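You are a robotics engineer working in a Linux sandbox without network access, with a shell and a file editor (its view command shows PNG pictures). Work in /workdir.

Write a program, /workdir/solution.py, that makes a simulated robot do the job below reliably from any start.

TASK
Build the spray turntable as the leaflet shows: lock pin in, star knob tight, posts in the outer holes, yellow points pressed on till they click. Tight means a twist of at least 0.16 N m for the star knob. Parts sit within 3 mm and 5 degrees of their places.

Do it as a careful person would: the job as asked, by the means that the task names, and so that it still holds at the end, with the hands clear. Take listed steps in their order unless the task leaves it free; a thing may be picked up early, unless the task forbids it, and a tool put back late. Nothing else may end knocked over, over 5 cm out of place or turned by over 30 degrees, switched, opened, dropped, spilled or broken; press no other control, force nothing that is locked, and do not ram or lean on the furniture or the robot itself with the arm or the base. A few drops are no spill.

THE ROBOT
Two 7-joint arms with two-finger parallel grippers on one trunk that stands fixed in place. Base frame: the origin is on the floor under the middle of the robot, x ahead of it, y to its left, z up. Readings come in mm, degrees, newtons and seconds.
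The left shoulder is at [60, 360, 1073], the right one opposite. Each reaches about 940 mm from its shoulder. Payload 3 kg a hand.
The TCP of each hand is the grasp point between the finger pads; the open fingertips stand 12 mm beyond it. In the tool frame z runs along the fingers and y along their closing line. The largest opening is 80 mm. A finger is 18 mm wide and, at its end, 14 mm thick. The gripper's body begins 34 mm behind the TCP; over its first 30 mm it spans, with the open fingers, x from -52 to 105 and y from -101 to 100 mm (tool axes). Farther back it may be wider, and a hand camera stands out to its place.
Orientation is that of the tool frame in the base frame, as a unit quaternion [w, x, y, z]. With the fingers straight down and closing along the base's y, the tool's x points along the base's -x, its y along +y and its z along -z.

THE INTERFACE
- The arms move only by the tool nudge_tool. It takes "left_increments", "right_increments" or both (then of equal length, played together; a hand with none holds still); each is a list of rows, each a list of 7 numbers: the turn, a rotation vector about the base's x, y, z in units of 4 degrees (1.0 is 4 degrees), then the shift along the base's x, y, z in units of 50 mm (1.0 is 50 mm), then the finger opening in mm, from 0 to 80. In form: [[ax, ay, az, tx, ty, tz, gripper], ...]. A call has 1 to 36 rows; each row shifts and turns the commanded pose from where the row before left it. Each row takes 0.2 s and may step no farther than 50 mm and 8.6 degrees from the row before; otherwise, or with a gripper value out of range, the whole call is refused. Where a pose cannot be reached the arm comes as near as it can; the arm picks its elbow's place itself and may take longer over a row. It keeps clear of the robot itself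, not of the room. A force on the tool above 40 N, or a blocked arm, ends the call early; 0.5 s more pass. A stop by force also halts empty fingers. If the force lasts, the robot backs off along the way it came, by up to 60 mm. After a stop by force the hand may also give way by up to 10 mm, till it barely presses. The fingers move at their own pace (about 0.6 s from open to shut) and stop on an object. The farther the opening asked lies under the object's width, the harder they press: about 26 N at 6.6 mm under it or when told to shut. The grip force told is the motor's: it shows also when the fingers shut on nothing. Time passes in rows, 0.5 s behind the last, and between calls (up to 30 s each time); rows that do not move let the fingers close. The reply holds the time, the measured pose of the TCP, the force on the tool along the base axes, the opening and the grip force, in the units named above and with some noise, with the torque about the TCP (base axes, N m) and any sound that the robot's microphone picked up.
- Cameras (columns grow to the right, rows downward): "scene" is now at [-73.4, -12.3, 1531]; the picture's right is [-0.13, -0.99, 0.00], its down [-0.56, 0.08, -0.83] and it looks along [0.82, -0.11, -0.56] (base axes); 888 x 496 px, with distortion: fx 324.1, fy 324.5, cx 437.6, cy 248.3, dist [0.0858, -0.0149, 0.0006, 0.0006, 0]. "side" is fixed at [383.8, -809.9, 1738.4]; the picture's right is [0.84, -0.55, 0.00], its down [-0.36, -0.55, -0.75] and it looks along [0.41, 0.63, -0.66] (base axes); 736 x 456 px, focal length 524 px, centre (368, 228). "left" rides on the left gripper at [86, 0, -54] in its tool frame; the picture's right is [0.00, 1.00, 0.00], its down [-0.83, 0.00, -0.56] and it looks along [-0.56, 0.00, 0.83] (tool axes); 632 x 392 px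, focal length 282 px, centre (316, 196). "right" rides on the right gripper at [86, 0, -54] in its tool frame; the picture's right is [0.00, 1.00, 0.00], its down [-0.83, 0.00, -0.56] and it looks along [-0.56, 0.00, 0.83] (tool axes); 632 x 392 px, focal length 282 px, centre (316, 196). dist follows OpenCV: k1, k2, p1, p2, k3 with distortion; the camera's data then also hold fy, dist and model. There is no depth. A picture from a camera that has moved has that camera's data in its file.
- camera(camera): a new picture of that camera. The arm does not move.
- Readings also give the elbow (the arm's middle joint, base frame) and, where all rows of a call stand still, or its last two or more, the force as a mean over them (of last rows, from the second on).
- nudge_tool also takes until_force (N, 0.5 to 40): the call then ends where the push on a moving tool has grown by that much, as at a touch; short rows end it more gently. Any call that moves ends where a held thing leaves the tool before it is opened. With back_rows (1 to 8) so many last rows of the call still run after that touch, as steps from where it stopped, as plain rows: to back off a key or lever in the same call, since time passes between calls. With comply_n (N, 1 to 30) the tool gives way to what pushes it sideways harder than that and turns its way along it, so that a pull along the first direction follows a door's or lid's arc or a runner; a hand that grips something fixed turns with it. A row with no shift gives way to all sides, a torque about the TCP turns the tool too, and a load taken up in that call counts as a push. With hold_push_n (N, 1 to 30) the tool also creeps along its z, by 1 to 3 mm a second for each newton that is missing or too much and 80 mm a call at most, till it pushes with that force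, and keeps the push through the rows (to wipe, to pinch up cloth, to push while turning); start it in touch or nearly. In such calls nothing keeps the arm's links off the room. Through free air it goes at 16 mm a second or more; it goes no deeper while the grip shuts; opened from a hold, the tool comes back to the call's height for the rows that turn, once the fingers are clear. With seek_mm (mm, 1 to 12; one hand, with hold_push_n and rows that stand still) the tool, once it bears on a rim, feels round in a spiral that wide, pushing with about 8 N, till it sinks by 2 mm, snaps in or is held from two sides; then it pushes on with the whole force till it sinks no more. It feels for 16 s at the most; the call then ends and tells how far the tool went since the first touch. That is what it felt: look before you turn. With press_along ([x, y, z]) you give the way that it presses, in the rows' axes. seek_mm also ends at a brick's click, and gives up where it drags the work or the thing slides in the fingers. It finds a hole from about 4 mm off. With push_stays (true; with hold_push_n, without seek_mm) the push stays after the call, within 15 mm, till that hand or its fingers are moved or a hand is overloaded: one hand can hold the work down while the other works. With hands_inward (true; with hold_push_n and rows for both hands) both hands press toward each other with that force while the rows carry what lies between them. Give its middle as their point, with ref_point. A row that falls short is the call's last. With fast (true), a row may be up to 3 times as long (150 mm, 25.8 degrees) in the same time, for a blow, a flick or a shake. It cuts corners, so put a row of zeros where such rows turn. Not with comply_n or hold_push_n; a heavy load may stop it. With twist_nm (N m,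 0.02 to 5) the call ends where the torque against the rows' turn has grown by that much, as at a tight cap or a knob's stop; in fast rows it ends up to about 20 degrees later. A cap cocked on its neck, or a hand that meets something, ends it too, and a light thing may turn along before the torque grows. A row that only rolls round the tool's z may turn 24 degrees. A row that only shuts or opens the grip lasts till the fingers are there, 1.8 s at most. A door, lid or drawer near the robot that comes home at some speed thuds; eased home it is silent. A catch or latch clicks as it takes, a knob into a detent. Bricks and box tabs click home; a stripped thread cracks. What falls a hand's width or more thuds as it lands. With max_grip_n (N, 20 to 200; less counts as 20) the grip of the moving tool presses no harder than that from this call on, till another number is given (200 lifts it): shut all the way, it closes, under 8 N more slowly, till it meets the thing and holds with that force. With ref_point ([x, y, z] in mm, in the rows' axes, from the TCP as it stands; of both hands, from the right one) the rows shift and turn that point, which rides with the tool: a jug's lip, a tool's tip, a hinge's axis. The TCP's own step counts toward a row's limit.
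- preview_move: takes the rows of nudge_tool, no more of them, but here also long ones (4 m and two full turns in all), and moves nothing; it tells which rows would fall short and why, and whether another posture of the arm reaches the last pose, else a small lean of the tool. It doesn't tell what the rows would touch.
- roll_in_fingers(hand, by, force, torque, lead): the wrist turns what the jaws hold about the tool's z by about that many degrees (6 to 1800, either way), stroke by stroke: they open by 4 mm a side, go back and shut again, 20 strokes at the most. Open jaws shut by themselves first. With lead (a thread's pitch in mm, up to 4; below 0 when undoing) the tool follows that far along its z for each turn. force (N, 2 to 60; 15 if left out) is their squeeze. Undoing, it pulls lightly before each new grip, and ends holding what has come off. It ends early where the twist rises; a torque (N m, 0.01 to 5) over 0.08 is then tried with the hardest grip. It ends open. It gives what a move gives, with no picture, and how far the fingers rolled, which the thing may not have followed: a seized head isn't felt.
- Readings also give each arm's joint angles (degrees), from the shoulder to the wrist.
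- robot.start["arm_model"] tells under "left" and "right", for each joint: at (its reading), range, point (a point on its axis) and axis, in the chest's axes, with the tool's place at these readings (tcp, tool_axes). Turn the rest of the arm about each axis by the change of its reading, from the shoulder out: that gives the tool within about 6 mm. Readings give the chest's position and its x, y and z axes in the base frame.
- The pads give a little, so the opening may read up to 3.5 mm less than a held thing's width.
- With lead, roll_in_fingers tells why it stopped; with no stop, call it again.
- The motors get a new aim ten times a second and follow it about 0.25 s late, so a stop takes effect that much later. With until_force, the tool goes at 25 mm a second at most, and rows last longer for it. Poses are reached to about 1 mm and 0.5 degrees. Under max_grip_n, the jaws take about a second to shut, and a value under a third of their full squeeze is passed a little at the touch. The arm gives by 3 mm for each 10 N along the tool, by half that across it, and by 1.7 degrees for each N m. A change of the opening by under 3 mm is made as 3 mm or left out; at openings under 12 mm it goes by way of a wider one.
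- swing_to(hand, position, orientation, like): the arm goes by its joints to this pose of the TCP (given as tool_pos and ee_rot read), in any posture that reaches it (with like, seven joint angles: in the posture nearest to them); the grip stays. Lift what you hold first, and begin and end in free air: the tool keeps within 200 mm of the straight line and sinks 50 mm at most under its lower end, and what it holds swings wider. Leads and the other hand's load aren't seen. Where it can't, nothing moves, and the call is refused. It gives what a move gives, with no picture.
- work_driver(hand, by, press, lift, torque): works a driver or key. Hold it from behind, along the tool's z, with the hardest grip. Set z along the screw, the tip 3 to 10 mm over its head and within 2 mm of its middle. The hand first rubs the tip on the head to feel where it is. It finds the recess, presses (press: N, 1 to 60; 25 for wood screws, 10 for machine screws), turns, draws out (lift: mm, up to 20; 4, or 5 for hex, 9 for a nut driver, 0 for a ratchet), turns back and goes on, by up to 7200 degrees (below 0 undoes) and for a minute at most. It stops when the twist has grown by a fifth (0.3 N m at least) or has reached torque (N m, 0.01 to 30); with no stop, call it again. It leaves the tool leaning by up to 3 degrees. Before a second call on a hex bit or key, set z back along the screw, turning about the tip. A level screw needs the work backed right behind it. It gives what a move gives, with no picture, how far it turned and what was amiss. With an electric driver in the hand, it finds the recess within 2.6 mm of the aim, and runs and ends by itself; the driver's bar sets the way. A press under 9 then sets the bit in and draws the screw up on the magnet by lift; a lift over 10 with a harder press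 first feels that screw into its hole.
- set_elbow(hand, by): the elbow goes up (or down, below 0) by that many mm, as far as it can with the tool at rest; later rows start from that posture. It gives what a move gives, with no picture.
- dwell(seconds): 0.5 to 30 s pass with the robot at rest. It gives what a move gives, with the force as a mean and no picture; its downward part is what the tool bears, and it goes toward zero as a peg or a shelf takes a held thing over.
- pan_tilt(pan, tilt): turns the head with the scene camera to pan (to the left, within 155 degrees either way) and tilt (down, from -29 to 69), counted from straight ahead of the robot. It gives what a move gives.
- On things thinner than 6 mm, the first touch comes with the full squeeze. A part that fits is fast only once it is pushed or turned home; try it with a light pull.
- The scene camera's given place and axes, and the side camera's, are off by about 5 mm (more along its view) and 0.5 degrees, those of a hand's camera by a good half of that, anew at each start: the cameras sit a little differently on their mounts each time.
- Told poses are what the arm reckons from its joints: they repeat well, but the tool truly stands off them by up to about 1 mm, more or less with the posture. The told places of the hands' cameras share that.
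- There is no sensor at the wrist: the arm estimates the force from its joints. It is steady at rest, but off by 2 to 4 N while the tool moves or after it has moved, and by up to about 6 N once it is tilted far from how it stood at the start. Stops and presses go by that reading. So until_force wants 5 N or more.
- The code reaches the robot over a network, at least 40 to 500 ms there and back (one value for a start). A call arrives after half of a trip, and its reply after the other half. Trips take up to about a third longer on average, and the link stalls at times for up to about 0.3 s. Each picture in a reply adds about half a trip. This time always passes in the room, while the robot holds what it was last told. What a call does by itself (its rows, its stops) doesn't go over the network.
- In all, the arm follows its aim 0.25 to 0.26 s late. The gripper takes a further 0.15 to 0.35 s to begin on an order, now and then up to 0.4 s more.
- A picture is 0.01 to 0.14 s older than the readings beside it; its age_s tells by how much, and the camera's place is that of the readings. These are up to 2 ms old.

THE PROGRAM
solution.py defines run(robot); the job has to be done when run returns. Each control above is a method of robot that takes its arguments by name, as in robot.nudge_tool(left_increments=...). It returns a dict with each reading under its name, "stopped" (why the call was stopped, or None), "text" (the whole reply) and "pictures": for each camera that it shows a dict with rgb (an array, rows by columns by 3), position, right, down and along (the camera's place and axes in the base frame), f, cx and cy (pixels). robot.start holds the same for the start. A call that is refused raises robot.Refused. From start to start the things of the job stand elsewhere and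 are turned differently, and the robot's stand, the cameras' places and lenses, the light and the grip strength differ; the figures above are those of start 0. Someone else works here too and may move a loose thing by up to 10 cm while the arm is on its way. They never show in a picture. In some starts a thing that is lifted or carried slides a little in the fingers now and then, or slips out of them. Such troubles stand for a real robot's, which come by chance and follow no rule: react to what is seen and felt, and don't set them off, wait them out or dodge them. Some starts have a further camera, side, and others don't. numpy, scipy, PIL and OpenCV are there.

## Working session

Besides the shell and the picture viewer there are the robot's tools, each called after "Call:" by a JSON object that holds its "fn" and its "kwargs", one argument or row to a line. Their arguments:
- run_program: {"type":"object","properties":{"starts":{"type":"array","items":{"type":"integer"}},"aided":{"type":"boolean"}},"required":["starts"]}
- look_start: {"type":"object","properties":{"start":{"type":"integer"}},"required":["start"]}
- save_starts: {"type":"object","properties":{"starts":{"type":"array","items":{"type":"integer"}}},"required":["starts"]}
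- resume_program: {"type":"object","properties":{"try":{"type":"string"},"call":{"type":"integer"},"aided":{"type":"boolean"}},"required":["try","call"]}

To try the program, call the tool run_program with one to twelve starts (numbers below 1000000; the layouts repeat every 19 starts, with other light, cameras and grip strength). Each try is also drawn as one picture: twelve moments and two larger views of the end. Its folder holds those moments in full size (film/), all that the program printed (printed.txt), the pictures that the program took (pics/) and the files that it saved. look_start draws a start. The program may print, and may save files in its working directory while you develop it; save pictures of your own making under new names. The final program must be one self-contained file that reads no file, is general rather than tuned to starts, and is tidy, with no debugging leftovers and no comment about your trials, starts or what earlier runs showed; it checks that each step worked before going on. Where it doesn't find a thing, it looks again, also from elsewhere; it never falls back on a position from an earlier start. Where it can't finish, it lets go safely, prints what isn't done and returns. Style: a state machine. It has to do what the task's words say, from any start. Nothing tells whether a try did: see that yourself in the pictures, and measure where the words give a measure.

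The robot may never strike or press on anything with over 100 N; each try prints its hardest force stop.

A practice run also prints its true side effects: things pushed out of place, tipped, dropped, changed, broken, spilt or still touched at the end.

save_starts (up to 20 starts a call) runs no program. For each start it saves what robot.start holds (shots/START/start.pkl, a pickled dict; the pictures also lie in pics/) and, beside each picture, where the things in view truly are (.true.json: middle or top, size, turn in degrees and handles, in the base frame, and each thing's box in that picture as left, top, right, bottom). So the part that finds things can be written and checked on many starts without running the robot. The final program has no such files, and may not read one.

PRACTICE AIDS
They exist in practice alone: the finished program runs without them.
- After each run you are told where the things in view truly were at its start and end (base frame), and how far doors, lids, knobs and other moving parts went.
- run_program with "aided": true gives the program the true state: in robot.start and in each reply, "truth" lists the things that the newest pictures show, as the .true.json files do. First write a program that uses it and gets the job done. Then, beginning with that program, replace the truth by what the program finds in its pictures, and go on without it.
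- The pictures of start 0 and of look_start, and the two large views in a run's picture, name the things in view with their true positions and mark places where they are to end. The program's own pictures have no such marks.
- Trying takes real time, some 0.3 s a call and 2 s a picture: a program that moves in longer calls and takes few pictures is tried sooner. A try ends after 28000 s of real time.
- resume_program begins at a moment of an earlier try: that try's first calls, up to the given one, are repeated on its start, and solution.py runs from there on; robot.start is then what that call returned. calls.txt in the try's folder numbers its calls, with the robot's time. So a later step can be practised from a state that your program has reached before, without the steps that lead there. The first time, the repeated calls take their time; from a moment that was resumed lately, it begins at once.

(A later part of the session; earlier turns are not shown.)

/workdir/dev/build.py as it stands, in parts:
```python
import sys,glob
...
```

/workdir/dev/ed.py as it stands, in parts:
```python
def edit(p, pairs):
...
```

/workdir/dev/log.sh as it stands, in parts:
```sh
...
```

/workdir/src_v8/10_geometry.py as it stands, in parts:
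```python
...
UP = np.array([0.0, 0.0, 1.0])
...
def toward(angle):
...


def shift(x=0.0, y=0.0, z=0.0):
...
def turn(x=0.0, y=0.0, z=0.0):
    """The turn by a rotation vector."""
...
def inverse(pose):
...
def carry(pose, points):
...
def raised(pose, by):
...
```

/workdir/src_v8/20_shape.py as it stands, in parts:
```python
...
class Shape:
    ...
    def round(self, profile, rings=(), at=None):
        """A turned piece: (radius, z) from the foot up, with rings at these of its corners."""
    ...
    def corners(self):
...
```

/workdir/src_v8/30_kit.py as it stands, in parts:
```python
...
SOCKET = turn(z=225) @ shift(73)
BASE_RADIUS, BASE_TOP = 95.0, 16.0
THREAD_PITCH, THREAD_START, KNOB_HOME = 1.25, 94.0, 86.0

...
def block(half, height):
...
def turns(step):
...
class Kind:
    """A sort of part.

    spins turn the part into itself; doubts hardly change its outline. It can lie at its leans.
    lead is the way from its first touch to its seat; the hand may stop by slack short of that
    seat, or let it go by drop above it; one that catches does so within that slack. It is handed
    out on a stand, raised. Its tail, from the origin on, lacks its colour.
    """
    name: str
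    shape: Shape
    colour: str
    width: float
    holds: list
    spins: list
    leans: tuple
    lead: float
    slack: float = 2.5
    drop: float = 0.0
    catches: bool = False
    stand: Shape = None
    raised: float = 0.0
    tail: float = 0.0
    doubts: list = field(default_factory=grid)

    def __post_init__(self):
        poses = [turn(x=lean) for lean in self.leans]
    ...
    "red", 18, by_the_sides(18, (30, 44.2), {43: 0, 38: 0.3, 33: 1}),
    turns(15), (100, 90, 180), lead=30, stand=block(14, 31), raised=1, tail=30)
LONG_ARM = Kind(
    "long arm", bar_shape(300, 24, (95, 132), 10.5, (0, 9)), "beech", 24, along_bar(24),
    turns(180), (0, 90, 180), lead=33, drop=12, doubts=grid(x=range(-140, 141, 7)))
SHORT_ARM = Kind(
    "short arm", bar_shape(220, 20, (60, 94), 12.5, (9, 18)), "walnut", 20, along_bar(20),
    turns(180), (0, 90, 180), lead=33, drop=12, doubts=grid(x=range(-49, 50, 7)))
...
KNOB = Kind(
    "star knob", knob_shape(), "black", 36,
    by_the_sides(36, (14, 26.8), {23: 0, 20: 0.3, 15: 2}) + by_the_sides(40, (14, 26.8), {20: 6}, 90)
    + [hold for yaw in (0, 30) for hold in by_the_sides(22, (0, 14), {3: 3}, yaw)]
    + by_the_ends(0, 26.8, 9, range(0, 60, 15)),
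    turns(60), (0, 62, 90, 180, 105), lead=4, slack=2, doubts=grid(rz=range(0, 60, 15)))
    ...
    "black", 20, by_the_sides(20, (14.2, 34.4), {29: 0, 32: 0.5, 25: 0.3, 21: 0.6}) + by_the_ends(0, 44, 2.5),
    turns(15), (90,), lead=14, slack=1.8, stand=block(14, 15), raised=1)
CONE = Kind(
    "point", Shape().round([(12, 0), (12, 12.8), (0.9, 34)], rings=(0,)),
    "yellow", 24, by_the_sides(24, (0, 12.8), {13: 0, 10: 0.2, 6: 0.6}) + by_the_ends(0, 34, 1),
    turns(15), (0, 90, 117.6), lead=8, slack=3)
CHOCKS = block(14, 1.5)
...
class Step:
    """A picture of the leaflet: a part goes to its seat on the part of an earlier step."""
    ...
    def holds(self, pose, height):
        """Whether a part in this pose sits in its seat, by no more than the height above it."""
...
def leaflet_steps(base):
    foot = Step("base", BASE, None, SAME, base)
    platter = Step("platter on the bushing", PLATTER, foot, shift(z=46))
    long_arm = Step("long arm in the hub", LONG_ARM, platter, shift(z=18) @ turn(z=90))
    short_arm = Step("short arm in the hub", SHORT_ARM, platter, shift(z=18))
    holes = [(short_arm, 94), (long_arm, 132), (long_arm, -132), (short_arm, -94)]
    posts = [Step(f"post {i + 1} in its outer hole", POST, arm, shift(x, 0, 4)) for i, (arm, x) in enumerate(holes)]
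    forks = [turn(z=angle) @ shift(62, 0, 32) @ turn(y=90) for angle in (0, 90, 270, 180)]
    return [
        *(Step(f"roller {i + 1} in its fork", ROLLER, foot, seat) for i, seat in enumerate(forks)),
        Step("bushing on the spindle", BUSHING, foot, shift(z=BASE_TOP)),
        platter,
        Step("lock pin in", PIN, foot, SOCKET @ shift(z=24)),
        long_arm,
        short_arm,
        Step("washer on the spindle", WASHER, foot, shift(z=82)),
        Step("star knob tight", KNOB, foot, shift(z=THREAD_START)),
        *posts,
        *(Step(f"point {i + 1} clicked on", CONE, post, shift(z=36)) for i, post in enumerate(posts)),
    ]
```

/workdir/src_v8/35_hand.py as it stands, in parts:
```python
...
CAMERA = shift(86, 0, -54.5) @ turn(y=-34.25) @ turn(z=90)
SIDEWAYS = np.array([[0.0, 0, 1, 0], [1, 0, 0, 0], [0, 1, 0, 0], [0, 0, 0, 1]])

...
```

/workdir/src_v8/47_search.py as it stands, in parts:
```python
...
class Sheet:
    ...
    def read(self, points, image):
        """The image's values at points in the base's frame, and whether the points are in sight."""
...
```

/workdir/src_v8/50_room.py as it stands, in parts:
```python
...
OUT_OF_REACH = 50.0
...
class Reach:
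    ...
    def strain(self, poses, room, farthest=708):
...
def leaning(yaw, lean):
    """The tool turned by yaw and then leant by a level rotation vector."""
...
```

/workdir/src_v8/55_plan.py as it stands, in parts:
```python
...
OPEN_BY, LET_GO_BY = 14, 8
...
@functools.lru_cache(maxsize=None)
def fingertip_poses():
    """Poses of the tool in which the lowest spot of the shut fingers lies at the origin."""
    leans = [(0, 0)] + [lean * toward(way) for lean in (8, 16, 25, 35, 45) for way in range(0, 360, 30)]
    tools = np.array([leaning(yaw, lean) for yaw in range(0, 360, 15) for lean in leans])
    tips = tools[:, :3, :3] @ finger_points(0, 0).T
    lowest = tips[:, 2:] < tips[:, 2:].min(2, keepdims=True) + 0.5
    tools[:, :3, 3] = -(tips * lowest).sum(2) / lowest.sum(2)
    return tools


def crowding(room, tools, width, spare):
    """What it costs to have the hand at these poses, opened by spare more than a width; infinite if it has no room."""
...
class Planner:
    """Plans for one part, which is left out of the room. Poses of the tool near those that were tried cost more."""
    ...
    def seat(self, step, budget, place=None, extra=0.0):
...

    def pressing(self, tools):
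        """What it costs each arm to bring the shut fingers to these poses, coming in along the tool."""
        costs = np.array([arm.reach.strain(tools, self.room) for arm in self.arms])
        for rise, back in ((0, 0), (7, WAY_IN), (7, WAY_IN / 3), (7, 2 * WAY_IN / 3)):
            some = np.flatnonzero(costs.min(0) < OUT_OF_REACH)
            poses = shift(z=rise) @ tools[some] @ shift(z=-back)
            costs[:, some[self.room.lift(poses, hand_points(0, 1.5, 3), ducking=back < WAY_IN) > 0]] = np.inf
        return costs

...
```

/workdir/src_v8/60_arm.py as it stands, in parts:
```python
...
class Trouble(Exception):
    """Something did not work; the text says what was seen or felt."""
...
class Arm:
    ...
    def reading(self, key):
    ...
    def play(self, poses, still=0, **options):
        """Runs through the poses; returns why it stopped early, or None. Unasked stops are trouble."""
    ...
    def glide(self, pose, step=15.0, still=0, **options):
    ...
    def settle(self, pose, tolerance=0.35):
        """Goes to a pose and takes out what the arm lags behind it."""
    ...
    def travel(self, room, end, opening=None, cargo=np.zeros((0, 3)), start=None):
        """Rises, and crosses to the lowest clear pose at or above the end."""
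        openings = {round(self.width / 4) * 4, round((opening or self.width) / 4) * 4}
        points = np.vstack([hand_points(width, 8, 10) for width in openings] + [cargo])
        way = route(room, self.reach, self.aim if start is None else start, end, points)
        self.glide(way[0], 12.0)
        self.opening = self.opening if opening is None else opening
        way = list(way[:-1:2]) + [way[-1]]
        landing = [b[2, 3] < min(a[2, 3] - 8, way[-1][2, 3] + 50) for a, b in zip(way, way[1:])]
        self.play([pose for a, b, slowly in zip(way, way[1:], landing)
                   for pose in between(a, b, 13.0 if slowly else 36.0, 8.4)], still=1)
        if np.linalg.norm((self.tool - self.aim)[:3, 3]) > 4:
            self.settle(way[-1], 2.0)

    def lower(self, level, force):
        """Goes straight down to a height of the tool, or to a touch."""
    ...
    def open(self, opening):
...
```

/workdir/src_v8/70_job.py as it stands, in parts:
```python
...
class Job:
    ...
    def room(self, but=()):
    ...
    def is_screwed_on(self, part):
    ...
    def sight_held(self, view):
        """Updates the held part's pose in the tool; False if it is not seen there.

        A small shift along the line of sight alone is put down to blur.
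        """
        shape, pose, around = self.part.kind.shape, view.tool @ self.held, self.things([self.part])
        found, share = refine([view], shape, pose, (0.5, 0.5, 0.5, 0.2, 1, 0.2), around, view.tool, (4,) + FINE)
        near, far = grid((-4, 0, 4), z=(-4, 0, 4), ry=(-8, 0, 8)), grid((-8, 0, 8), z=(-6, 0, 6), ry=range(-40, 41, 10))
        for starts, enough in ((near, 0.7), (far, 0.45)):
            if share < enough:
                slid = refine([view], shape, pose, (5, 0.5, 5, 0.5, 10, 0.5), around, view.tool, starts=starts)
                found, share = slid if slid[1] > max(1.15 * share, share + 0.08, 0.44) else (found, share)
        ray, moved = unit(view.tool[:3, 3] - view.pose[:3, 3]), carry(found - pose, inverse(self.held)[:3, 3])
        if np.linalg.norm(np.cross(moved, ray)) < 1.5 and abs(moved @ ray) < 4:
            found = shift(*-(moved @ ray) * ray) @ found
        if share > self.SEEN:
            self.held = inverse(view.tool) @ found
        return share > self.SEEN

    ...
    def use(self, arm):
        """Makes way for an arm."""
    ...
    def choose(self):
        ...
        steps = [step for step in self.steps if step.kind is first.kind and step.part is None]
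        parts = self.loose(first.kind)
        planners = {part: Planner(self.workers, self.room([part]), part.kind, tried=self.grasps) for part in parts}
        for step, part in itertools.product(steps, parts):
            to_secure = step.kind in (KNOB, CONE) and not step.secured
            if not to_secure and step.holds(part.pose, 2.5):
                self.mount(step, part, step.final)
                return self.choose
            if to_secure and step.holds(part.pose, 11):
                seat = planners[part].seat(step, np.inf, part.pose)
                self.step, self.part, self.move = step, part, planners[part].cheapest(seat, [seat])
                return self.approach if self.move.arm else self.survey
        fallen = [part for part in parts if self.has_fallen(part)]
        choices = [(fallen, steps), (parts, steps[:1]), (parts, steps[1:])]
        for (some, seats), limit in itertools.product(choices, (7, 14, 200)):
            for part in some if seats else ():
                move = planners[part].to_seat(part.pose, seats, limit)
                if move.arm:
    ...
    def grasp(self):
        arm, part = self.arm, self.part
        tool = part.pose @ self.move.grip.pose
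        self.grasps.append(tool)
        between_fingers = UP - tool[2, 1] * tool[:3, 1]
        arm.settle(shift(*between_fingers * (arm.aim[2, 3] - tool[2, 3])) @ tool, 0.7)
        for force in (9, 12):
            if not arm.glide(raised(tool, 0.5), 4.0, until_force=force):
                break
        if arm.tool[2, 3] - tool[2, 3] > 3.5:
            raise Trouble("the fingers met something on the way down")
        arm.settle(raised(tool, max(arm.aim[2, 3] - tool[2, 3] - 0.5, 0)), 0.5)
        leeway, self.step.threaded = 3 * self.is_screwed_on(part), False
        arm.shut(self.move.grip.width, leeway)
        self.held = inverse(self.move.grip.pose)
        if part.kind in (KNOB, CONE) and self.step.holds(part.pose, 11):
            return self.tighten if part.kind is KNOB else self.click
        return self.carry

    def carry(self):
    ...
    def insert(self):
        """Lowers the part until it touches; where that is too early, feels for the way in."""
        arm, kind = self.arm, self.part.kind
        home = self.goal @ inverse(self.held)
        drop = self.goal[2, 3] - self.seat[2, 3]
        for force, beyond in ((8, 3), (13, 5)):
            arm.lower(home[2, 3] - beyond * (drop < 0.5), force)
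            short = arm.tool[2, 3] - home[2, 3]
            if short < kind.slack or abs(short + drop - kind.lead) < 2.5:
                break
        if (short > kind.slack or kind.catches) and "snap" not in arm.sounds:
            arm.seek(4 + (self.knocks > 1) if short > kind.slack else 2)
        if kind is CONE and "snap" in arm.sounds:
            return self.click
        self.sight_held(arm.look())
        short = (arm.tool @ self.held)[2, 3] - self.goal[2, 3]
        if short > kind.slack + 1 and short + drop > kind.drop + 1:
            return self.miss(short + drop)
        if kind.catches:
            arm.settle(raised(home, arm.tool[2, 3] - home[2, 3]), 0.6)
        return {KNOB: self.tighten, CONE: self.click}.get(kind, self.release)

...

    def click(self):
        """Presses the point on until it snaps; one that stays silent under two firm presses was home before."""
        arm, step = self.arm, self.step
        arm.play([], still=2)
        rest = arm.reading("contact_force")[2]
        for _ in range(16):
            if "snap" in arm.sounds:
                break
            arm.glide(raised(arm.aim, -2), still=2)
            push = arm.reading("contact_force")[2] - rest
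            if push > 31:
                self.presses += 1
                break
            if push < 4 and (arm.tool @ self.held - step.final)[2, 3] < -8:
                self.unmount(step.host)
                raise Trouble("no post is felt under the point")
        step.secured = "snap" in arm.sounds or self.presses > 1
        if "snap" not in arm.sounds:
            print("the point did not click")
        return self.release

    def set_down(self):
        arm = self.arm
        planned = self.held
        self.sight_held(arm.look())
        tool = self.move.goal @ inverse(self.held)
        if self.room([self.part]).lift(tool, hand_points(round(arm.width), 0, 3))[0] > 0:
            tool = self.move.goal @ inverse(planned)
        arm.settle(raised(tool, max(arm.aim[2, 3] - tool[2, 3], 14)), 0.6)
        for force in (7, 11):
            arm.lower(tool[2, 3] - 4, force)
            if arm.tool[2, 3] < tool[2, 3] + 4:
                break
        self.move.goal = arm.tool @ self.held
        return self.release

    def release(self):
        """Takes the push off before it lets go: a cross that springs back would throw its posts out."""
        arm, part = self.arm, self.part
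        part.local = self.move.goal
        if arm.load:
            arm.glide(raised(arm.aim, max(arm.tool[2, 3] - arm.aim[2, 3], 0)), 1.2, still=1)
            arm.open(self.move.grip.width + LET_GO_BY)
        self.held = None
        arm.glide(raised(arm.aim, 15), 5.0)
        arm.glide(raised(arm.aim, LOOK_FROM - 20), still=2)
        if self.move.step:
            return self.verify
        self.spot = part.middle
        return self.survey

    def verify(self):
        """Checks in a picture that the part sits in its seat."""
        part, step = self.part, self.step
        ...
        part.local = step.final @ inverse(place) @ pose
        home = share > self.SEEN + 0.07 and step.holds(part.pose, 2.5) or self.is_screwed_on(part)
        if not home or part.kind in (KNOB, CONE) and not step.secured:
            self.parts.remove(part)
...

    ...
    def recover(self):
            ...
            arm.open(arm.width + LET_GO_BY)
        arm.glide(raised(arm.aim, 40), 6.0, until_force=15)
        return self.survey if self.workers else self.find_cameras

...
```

```bash
cd /workdir && python3 - <<'E'
exec(open('dev/ed.py').read())
edit('src/30_kit.py',[
("    long_arm = Step(\"long arm in the hub\", LONG_ARM, platter, shift(z=18) @ turn(z=90))\n    short_arm = Step(\"short arm in the hub\", SHORT_ARM, platter, shift(z=18))",
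 "    long_arm = Step(\"long arm in the hub\", LONG_ARM, platter, shift(z=17.5) @ turn(z=90))\n    short_arm = Step(\"short arm in the hub\", SHORT_ARM, platter, shift(z=17.5))"),
("lead=30, stand=block(14, 31), raised=1, tail=30","lead=30, stand=block(14, 31), raised=1.4, tail=30"),
("stand=block(14, 15), raised=1)","stand=block(14, 15), raised=1.4)"),
("    turns(15), (0, 90, 117.6), lead=8, slack=3)","    turns(15), (0, 90, 117.6), lead=8, slack=3.3, beyond=-1)"),
("Shape().round([(12, 0), (12, 12.8), (0.9, 34)], rings=(0,))","Shape().round([(12, 0), (12, 12.8), (0.9, POINT_HEIGHT)], rings=(0,))"),
("BASE_RADIUS, BASE_TOP = 95.0, 16.0\n","BASE_RADIUS, BASE_TOP, POINT_HEIGHT = 95.0, 16.0, 34.0\n"),
("""    lead is the way from its first touch to its seat; the hand may stop by slack short of that
    seat, or let it go by drop above it; one that catches does so within that slack. It is handed
    out on a stand, raised. Its tail, from the origin on, lacks its colour.
""","""    lead is the way from its first touch to its seat. The hand aims beyond that seat and may stop by
    slack short of it, or lets it go by drop above it; one that catches does so within that slack.
    It is handed out on a stand, raised. Its tail, from the origin on, lacks its colour.
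"""),
("    slack: float = 2.5\n","    beyond: float = 3.0\n    slack: float = 2.5\n"),
])
edit('src/55_plan.py',[
('''def fingertip_poses():
    """Poses of the tool in which the lowest spot of the shut fingers lies at the origin."""
    leans = [(0, 0)] + [lean * toward(way) for lean in (8, 16, 25, 35, 45) for way in range(0, 360, 30)]
    tools = np.array([leaning(yaw, lean) for yaw in range(0, 360, 15) for lean in leans])
''','''def leant_tools():
    leans = [(0, 0)] + [lean * toward(way) for lean in (8, 16, 23, 30, 37, 45) for way in range(0, 360, 30)]
    return np.array([leaning(yaw, lean) for yaw in range(0, 360, 15) for lean in leans])


@functools.lru_cache(maxsize=None)
def fingertip_poses():
    """Poses of the tool in which the lowest spot of the shut fingers lies at the origin."""
    tools = leant_tools().copy()
'''),
('''    def pressing(self, tools):
''','''    def press(self, spot, at_work):
        """The arm and the tool's pose that suit best for pressing down on a spot with the end of one shut finger."""
        tools = shift(*spot) @ leant_tools() @ inverse(FINGER_END)
        costs = np.array([arm.reach.strain(shift(z=12) @ tools, self.room) + 2.5 * (arm is not at_work)
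                          + np.linalg.norm((tools - arm.tool)[:, :3, :3], axis=(1, 2)) / 2 for arm in self.arms])
        some = costs.min(0) < costs.min() + 6
        costs[:, some] += np.minimum(crowding(self.room, tools[some], 0, 32), OUT_OF_REACH)
        arm, tool = np.unravel_index(costs.argmin(), costs.shape)
        return self.arms[arm], tools[tool]

    def pressing(self, tools):
'''),
])
edit('src/35_hand.py',[("SIDEWAYS =","FINGER_END = shift(0, -7, 12)\nSIDEWAYS =")])
edit('src/60_arm.py',[("openings = {round(self.width / 4) * 4, round((opening or self.width) / 4) * 4}","self_opening"),])
s=open('src/60_arm.py').read()
s=s.replace("        self_opening\n","        opening = self.opening if opening is None else opening\n        openings = {round(width / 4) * 4 for width in (self.width, self.width if self.load else opening)}\n").replace("        self.opening = self.opening if opening is None else opening\n        way","        self.opening = opening\n        way")
open('src/60_arm.py','w').write(s)
s=open('src/70_job.py').read()
i,j=s.index("    def click(self):"),s.index("    def set_down(self):")
s=s[:i]+'''    def click(self):
        """Presses the point on with a fingertip until it snaps; one that is silent under two firm presses was home.

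        It is not gripped meanwhile: that would wedge its post in the hole, and make it jump when let go.
        """
        planner = Planner(self.workers, self.room([self.part]), CONE)
        arm, tool = planner.press(carry(self.part.pose, POINT_HEIGHT * UP), self.arm)
        self.use(arm)
        arm.travel(self.room(), raised(tool, 12), 0)
        arm.settle(raised(tool, 4), 0.7)
        arm.play([], still=2)
        arm.sounds, rest, firm = "", arm.reading("contact_force")[2], False
        for _ in range(20):
            arm.glide(raised(arm.aim, -2), still=2)
            firm = arm.reading("contact_force")[2] - rest > 29
            if firm or "snap" in arm.sounds or arm.tool[2, 3] < tool[2, 3] - 8:
                break
        arm.glide(raised(tool, 12), 2.5)
        arm.open(CONE.width + LET_GO_BY)
        self.presses += firm
        self.step.secured = "snap" in arm.sounds or self.presses > 1
        if not firm and not self.step.secured:
            raise Trouble("the point is not felt under the finger")
        return self.verify

'''+s[j:]
open('src/70_job.py','w').write(s)
edit('src/70_job.py',[
("""                found, share = slid if slid[1] > max(1.15 * share, share + 0.08, 0.44) else (found, share)
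""","""                plainly = share < 0.45 or np.linalg.norm(carry(slid[0] - pose, shape.corners()), axis=1).max() > 3
                found, share = slid if plainly and slid[1] > max(1.15 * share, share + 0.08, 0.44) else (found, share)
"""),
("""            if to_secure and step.holds(part.pose, 11):
""","""            if step.kind is CONE and step.holds(part.pose, 4.5):
                self.step, self.part = step, part
                return self.click
            if step.kind is KNOB and step.holds(part.pose, 11):
"""),
("""        if part.kind in (KNOB, CONE) and self.step.holds(part.pose, 11):
            return self.tighten if part.kind is KNOB else self.click
        return self.carry
""","""        return self.tighten if part.kind is KNOB and self.step.holds(part.pose, 11) else self.carry
"""),
("""        for force, beyond in ((8, 3), (13, 5)):
            arm.lower(home[2, 3] - beyond * (drop < 0.5), force)
""","""        for force, beyond in ((8, kind.beyond), (13, kind.beyond + 2)):
            arm.lower(home[2, 3] - beyond * (drop < 0.5), force)
"""),
("""        if kind is CONE and "snap" in arm.sounds:
            return self.click
        self.sight_held""","""        self.step.secured = kind is CONE and "snap" in arm.sounds
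        if self.step.secured:
            return self.release
        self.sight_held"""),
("        return {KNOB: self.tighten, CONE: self.click}.get(kind, self.release)","        return self.tighten if kind is KNOB else self.release"),
('''        """Takes the push off before it lets go: a cross that springs back would throw its posts out."""''','''        """Takes the push off before it lets go, so that nothing springs back."""'''),
("""        home = share > self.SEEN + 0.07 and step.holds(part.pose, 2.5) or self.is_screwed_on(part)
        if not home or""","""        seen = share > self.SEEN + 0.07
        if part.kind is CONE and not step.secured and seen and step.holds(part.pose, 4.5):
            return self.click
        home = seen and step.holds(part.pose, 2.5) or self.is_screwed_on(part)
        if not home or"""),
("""        arm.glide(raised(arm.aim, 40), 6.0, until_force=15)
""","""        rises = [raised(arm.aim, rise) for rise in (40, 25, 10)]
        strains = arm.reach.strain(rises, self.room(), 713)
        arm.glide(rises[np.maximum(strains, OUT_OF_REACH).argmin()], 6.0, until_force=15)
"""),
])
E
grep -n "def carry" -A6 src/10_geometry.py; sed -n 76,92p src/60_arm.py; grep -n "secured" src/70_job.py
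```

```text
61:def carry(pose, points):
62-    return np.asarray(points, float) @ pose[:3, :3].T + pose[:3, 3]
63-
64-
65-def rotation_between(a, b):
66-    """The rotation vector, in the outer frame, that turns pose a into pose b."""
67-    return np.degrees(Rotation.from_matrix(b[:3, :3] @ a[:3, :3].T).as_rotvec())
            raise Trouble(f"the {self.name} arm did not reach its pose")

    def travel(self, room, end, opening=None, cargo=np.zeros((0, 3)), start=None):
        """Rises, and crosses to the lowest clear pose at or above the end."""
        opening = self.opening if opening is None else opening
        openings = {round(width / 4) * 4 for width in (self.width, self.width if self.load else opening)}
        points = np.vstack([hand_points(width, 8, 10) for width in openings] + [cargo])
        way = route(room, self.reach, self.aim if start is None else start, end, points)
        self.glide(way[0], 12.0)
        self.opening = opening
        way = list(way[:-1:2]) + [way[-1]]
        landing = [b[2, 3] < min(a[2, 3] - 8, way[-1][2, 3] + 50) for a, b in zip(way, way[1:])]
        self.play([pose for a, b, slowly in zip(way, way[1:], landing)
                   for pose in between(a, b, 13.0 if slowly else 36.0, 8.4)], still=1)
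        if np.linalg.norm((self.tool - self.aim)[:3, 3]) > 4:
            self.settle(way[-1], 2.0)

267:            to_secure = step.kind in (KNOB, CONE) and not step.secured
431:        self.step.secured = kind is CONE and "snap" in arm.sounds
432:        if self.step.secured:
493:                self.step.secured = self.step.threaded = turned > to_go - 900
527:        self.step.secured = "snap" in arm.sounds or self.presses > 1
528:        if not firm and not self.step.secured:
573:        if part.kind is CONE and not step.secured and seen and step.holds(part.pose, 4.5):
576:        if not home or part.kind in (KNOB, CONE) and not step.secured:
```

```bash
cd /workdir && cat > dev/x_free.py <<'E'
_run0 = run
def run(robot):
    robot.nudge_tool(right_increments=[[0, 0, 0, 0, 0, 12.2 / 550, 0]] * 11 + [[0] * 7]); robot.nudge_tool(right_increments=[[0] * 6 + [32]] * 3)
    r = robot.nudge_tool(right_increments=[[0, 0, 0, -0.02, -0.01, 0.1, 32]] * 8 + [[0] * 6 + [32]])
    robot.start.update({k: v for k, v in r.items() if k.startswith(('left', 'right'))})
    _run0(robot)
E
python3 dev/build.py dev runs/029_start108/s807.pkl dev/x_free.py
```

```text
2411 lines
```

Call:
{"fn": "resume_program", "kwargs": {
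  "try": "029_start108",
  "call": 834
}}

```text
start 108: the program ran to its end; ended at 1855 s after 219 calls; force stops 0; side effects: none; picture: runs/038_start108/film.png
truly, at the start (base frame, mm): nylon roller middle [675.0, 350.0, 990.0], turned -89.0 degrees; nylon roller middle [675.0, 292.0, 990.0], turned -89.0 degrees; nylon roller middle [675.0, 234.0, 990.0], turned -89.0 degrees; nylon roller middle [675.0, 176.0, 990.0], turned -89.0 degrees; bronze bushing middle [745.0, 350.0, 996.0], turned -90.0 degrees; platter middle [880.0, 280.0, 994.0], turned -90.0 degrees; long arm middle [805.0, -430.0, 985.0], turned 0.0 degrees; short arm middle [770.0, -370.0, 985.0], turned 0.0 degrees; thick washer middle [745.0, 292.0, 985.0], turned -90.0 degrees; lock pin middle [745.0, 165.0, 1000.0], turned -90.0 degrees; riser post middle [670.0, -310.0, 999.0], turned -90.0 degrees; riser post middle [726.0, -310.0, 999.0], turned -90.0 degrees; riser post middle [782.0, -310.0, 999.0], turned -90.0 degrees; riser post middle [838.0, -310.0, 999.0], turned -90.0 degrees; star knob middle [745.0, 227.0, 989.0], turned -90.0 degrees; cone point middle [670.0, -247.0, 993.0], turned -90.0 degrees
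truly, at the end (base frame, mm): nylon roller middle [693.0, -35.0, 1008.0], turned -90.0 degrees; nylon roller middle [755.0, -97.0, 1008.0], turned 0.0 degrees; platter middle [755.0, -35.0, 1040.0], turned -91.0 degrees; long arm middle [755.0, -35.0, 1049.0], turned 90.0 degrees; short arm middle [755.0, -35.0, 1048.0], turned 179.0 degrees; thick washer middle [755.0, -35.0, 1059.0], turned -122.0 degrees; lock pin middle [703.0, -87.0, 1023.0], turned -103.0 degrees; riser post middle [662.0, -34.0, 1066.0], turned -47.0 degrees; riser post middle [849.0, -37.0, 1065.0], turned -10.0 degrees; riser post middle [754.0, -167.0, 1066.0], turned -84.0 degrees; riser post middle [756.0, 97.0, 1066.0], turned -61.0 degrees; star knob middle [755.0, -35.0, 1075.0], turned -75.0 degrees; cone point middle [756.0, 97.0, 1097.0], turned -65.0 degrees; cone point middle [849.0, -37.0, 1097.0], turned -76.0 degrees; cone point middle [754.0, -167.0, 1097.0], turned -62.0 degrees; cone point middle [662.0, -34.0, 1097.0], turned -128.0 degrees
approach: the point is not where it was
approach: the point is not where it was
the turntable is built
```

```bash
cd /workdir && S=1 dev/log.sh 038_start108 . 110
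```

```text
[807 t0 c0.4] choose == point 2 clicked on: right cost 11.5 grip [-1.03 0. 15.82] yaw 4 lean 20 -> yaw 30 lean 20
 approach q0.09 d [ 0.61 -0.28 0. ] r [-0. 0. 0.]
approach: the point is not where it was
[811 t1531 c0.0] recover 
 pushed_base q0.56 d [0.07 0.04 0.24] r [ 0. -0. 0.]
 pushed_base q0.56 d [0.2 0.14 0. ] r [ 0. -0. 0.]
 pushed_base q0.56 d [0.15 0.18 0. ] r [ 0. -0. 0.04]
[823 t1544 c3.1] survey 
 point [114.56 414.9 12.41] lean 143 
 SEARCH point 0.15; point 0.19; point 0.25; point 0.39; point 0.23; point 0.24 missing []
[823 t1544 c0.7] choose == point 2 clicked on: left cost 36.0 grip [-5.17 0. 11.12] yaw -126 lean 33 -> yaw -90 lean 20 mounting False
 approach q0.03 d [-5.95 2.25 0. ] r [ 0. -0. 0.2]
approach: the point is not where it was
[829 t1563 c0.0] recover 
 pushed_base q0.00 d [0. 0. 0.] r [0. 0. 0.]
 pushed_base q0.00 d [-24.68 -23.29 0. ] r [0. 0. 0.]
 pushed_base q0.00 d [-12.34 -11.65 0. ] r [ -0. -0. -30.]
[841 t1578 c4.6] survey 
 SEARCH point 0.12; point 0.11; point 0.10; point 0.11; point 0.12; point 0.10 missing ['point']
 pushed_base q0.52 d [-0.43 -0.14 0.49] r [ 0. -0. 0.03]
 pushed_base q0.51 d [-0.74 -0.49 0. ] r [-0. -0. 0.]
 pushed_base q0.52 d [-0.8 -0.41 0. ] r [0. 0. 0.05]
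[883 t1636 c4.9] survey 
 point [ -4.86 131.41 121.54] lean 1 
 SEARCH point 0.00; point 0.18; point 0.18; point 0.76 missing []
[883 t1636 c0.1] choose 
[905 t1678 c0.3] click 
 sight_host q0.80 d [ 0.43 -0.89 -0.01] r [ 0. -0. 0.]
 verify q0.80 d [-0.1 -0.01 -0.37] r [ 0.09 -0.01 -0. ]
[906 t1678 c0.0] verify 
[924 t1705 c0.1] click 
 sight_host q0.79 d [ 0.21 -0.82 -0.01] r [-0. -0. 0.]
 verify q0.83 d [-0.01 -0.08 -0.5 ] r [ 0.02 -0.17 -0. ]
done: point 2 clicked on
[925 t1705 c0.0] verify 
[925 t1705 c0.1] choose == point 3 clicked on: right cost 3.0 grip [ 0. 0. 13.] yaw -13 lean 0 -> yaw 15 lean 0
 approach q0.86 d [-0.37 -0.44 0. ] r [ 0. 0. -0.]
[930 t1719 c0.2] approach 
[937 t1732 c0.0] grasp w 22.8 gf 45 q [-14. 42. 33. 75. -23. 69. 33.]
[940 t1737 c0.1] carry 
 sight_held q0.75 d [ 0.08 -0.02 0.61] r [-0.02 0.17 -0. ]
 sight_host q0.73 d [-0.43 -0.85 -0.02] r [ 0. -0. 0.]
[946 t1743 c0.0] align inhand [-0.3 -0.05 -0.49 -0.02 0.17 0. ] seat [-0.43 -0.85 -0.02]
 sight_held q0.78 d [-0.33 -0.11 0.18] r [-0.05 0.21 -0. ]
[948 t1745 c0.0] insert inhand [-0.3 -0.08 -0.49 -0.03 0.38 0. ] seat [-0.43 -0.85 -0.02] at [-0.05 0.46 1.41] q [-11. 38. 40. 68. -24. 81. 12.]
[952 t1752 c0.0] release 
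 sight_host q0.81 d [-0.37 -0.76 -0.01] r [ 0. -0. 0.]
 verify q0.82 d [-0.34 -0.31 1.47] r [ 0.05 0.02 -0. ]
[953 t1752 c0.0] verify 
 #967 [] ['heard: snap'] [752.0, -160.0, 1125.6] [-0.4, -2.0, 18.8]
[969 t1774 c0.1] click 
 sight_host q0.71 d [-0.31 -0.69 -0.01] r [ 0. -0. 0.]
 verify q0.78 d [-0.25 0. 0.18] r [-0.1 -0.04 -0. ]
done: point 3 clicked on
[970 t1774 c0.0] verify 
[970 t1774 c0.1] choose == point 4 clicked on: right cost 7.3 grip [-0.52 0. 15.95] yaw 66 lean 10 -> yaw 29 lean 10
 approach q0.83 d [-1.31 1.43 0. ] r [-0. -0. -0.]
[973 t1780 c0.1] approach 
[977 t1789 c0.0] grasp w 22.4 gf 44 q [-17. 55. 43. 59. -28. 71. -48.]
[980 t1797 c0.1] carry 
 sight_held q0.93 d [-0.03 -0.12 0.27] r [ 0.11 -0.09 -0. ]
 sight_host q0.73 d [ 0.71 -0.04 -0. ] r [-0. -0. 0.]
[986 t1803 c0.1] align inhand [-0.1 -0.11 -0.18 -0.05 -0.13 0.01] seat [ 0.71 -0.04 -0. ]
 sight_held q0.88 d [-0.34 -0.19 0.09] r [-0.07 0.13 0. ]
[988 t1805 c0.0] insert inhand [-0.08 -0.13 -0.14 -0.05 0.02 0.01] seat [ 0.71 -0.04 -0. ] at [0.3 0.14 1.89] q [-13. 26. 50. 92. -22. 62. 12.]
[992 t1812 c0.0] release 
 sight_host q0.78 d [ 1.22 -0.31 0.01] r [-0. -0. 0.]
 verify q0.86 d [-0.32 0.01 1.48] r [-0.02 -0.25 -0. ]
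[993 t1812 c0.0] verify 
 #1006 [] ['heard: snap'] [658.4, -26.8, 1125.7] [-1.7, -3.6, 22.0]
[1008 t1833 c0.1] click 
 sight_host q0.65 d [1.03 0.19 0.01] r [-0. -0. -0.]
 verify q0.91 d [-0.32 -0.12 0.38] r [-0.15 0.06 -0. ]
done: point 4 clicked on
[1009 t1833 c0.0] verify 
[1009 t1833 c0.0] choose 
 in_place q0.85 d [ 1.42 -0.6 0.07] r [ 0.02 -0.44 0. ]
 in_place q0.94 d [ 0.67 -1.06 1.33] r [-0.07 -0.12 -0. ]
 in_place q0.91 d [-1. -1.41 0.3 ] r [ 0.18 -0.25 0. ]
 in_place q0.93 d [-0.07 -0.26 1.14] r [-0.01 -0.38 -0. ]
[1021 t1848 c0.7] inspect 
[1023 t1854 c0.1] finish 
the turntable is built
```

```bash
cd /workdir && python3 dev/build.py dev && awk 'length>120' src/*.py | wc -l
```

```text
2404 lines
0
```

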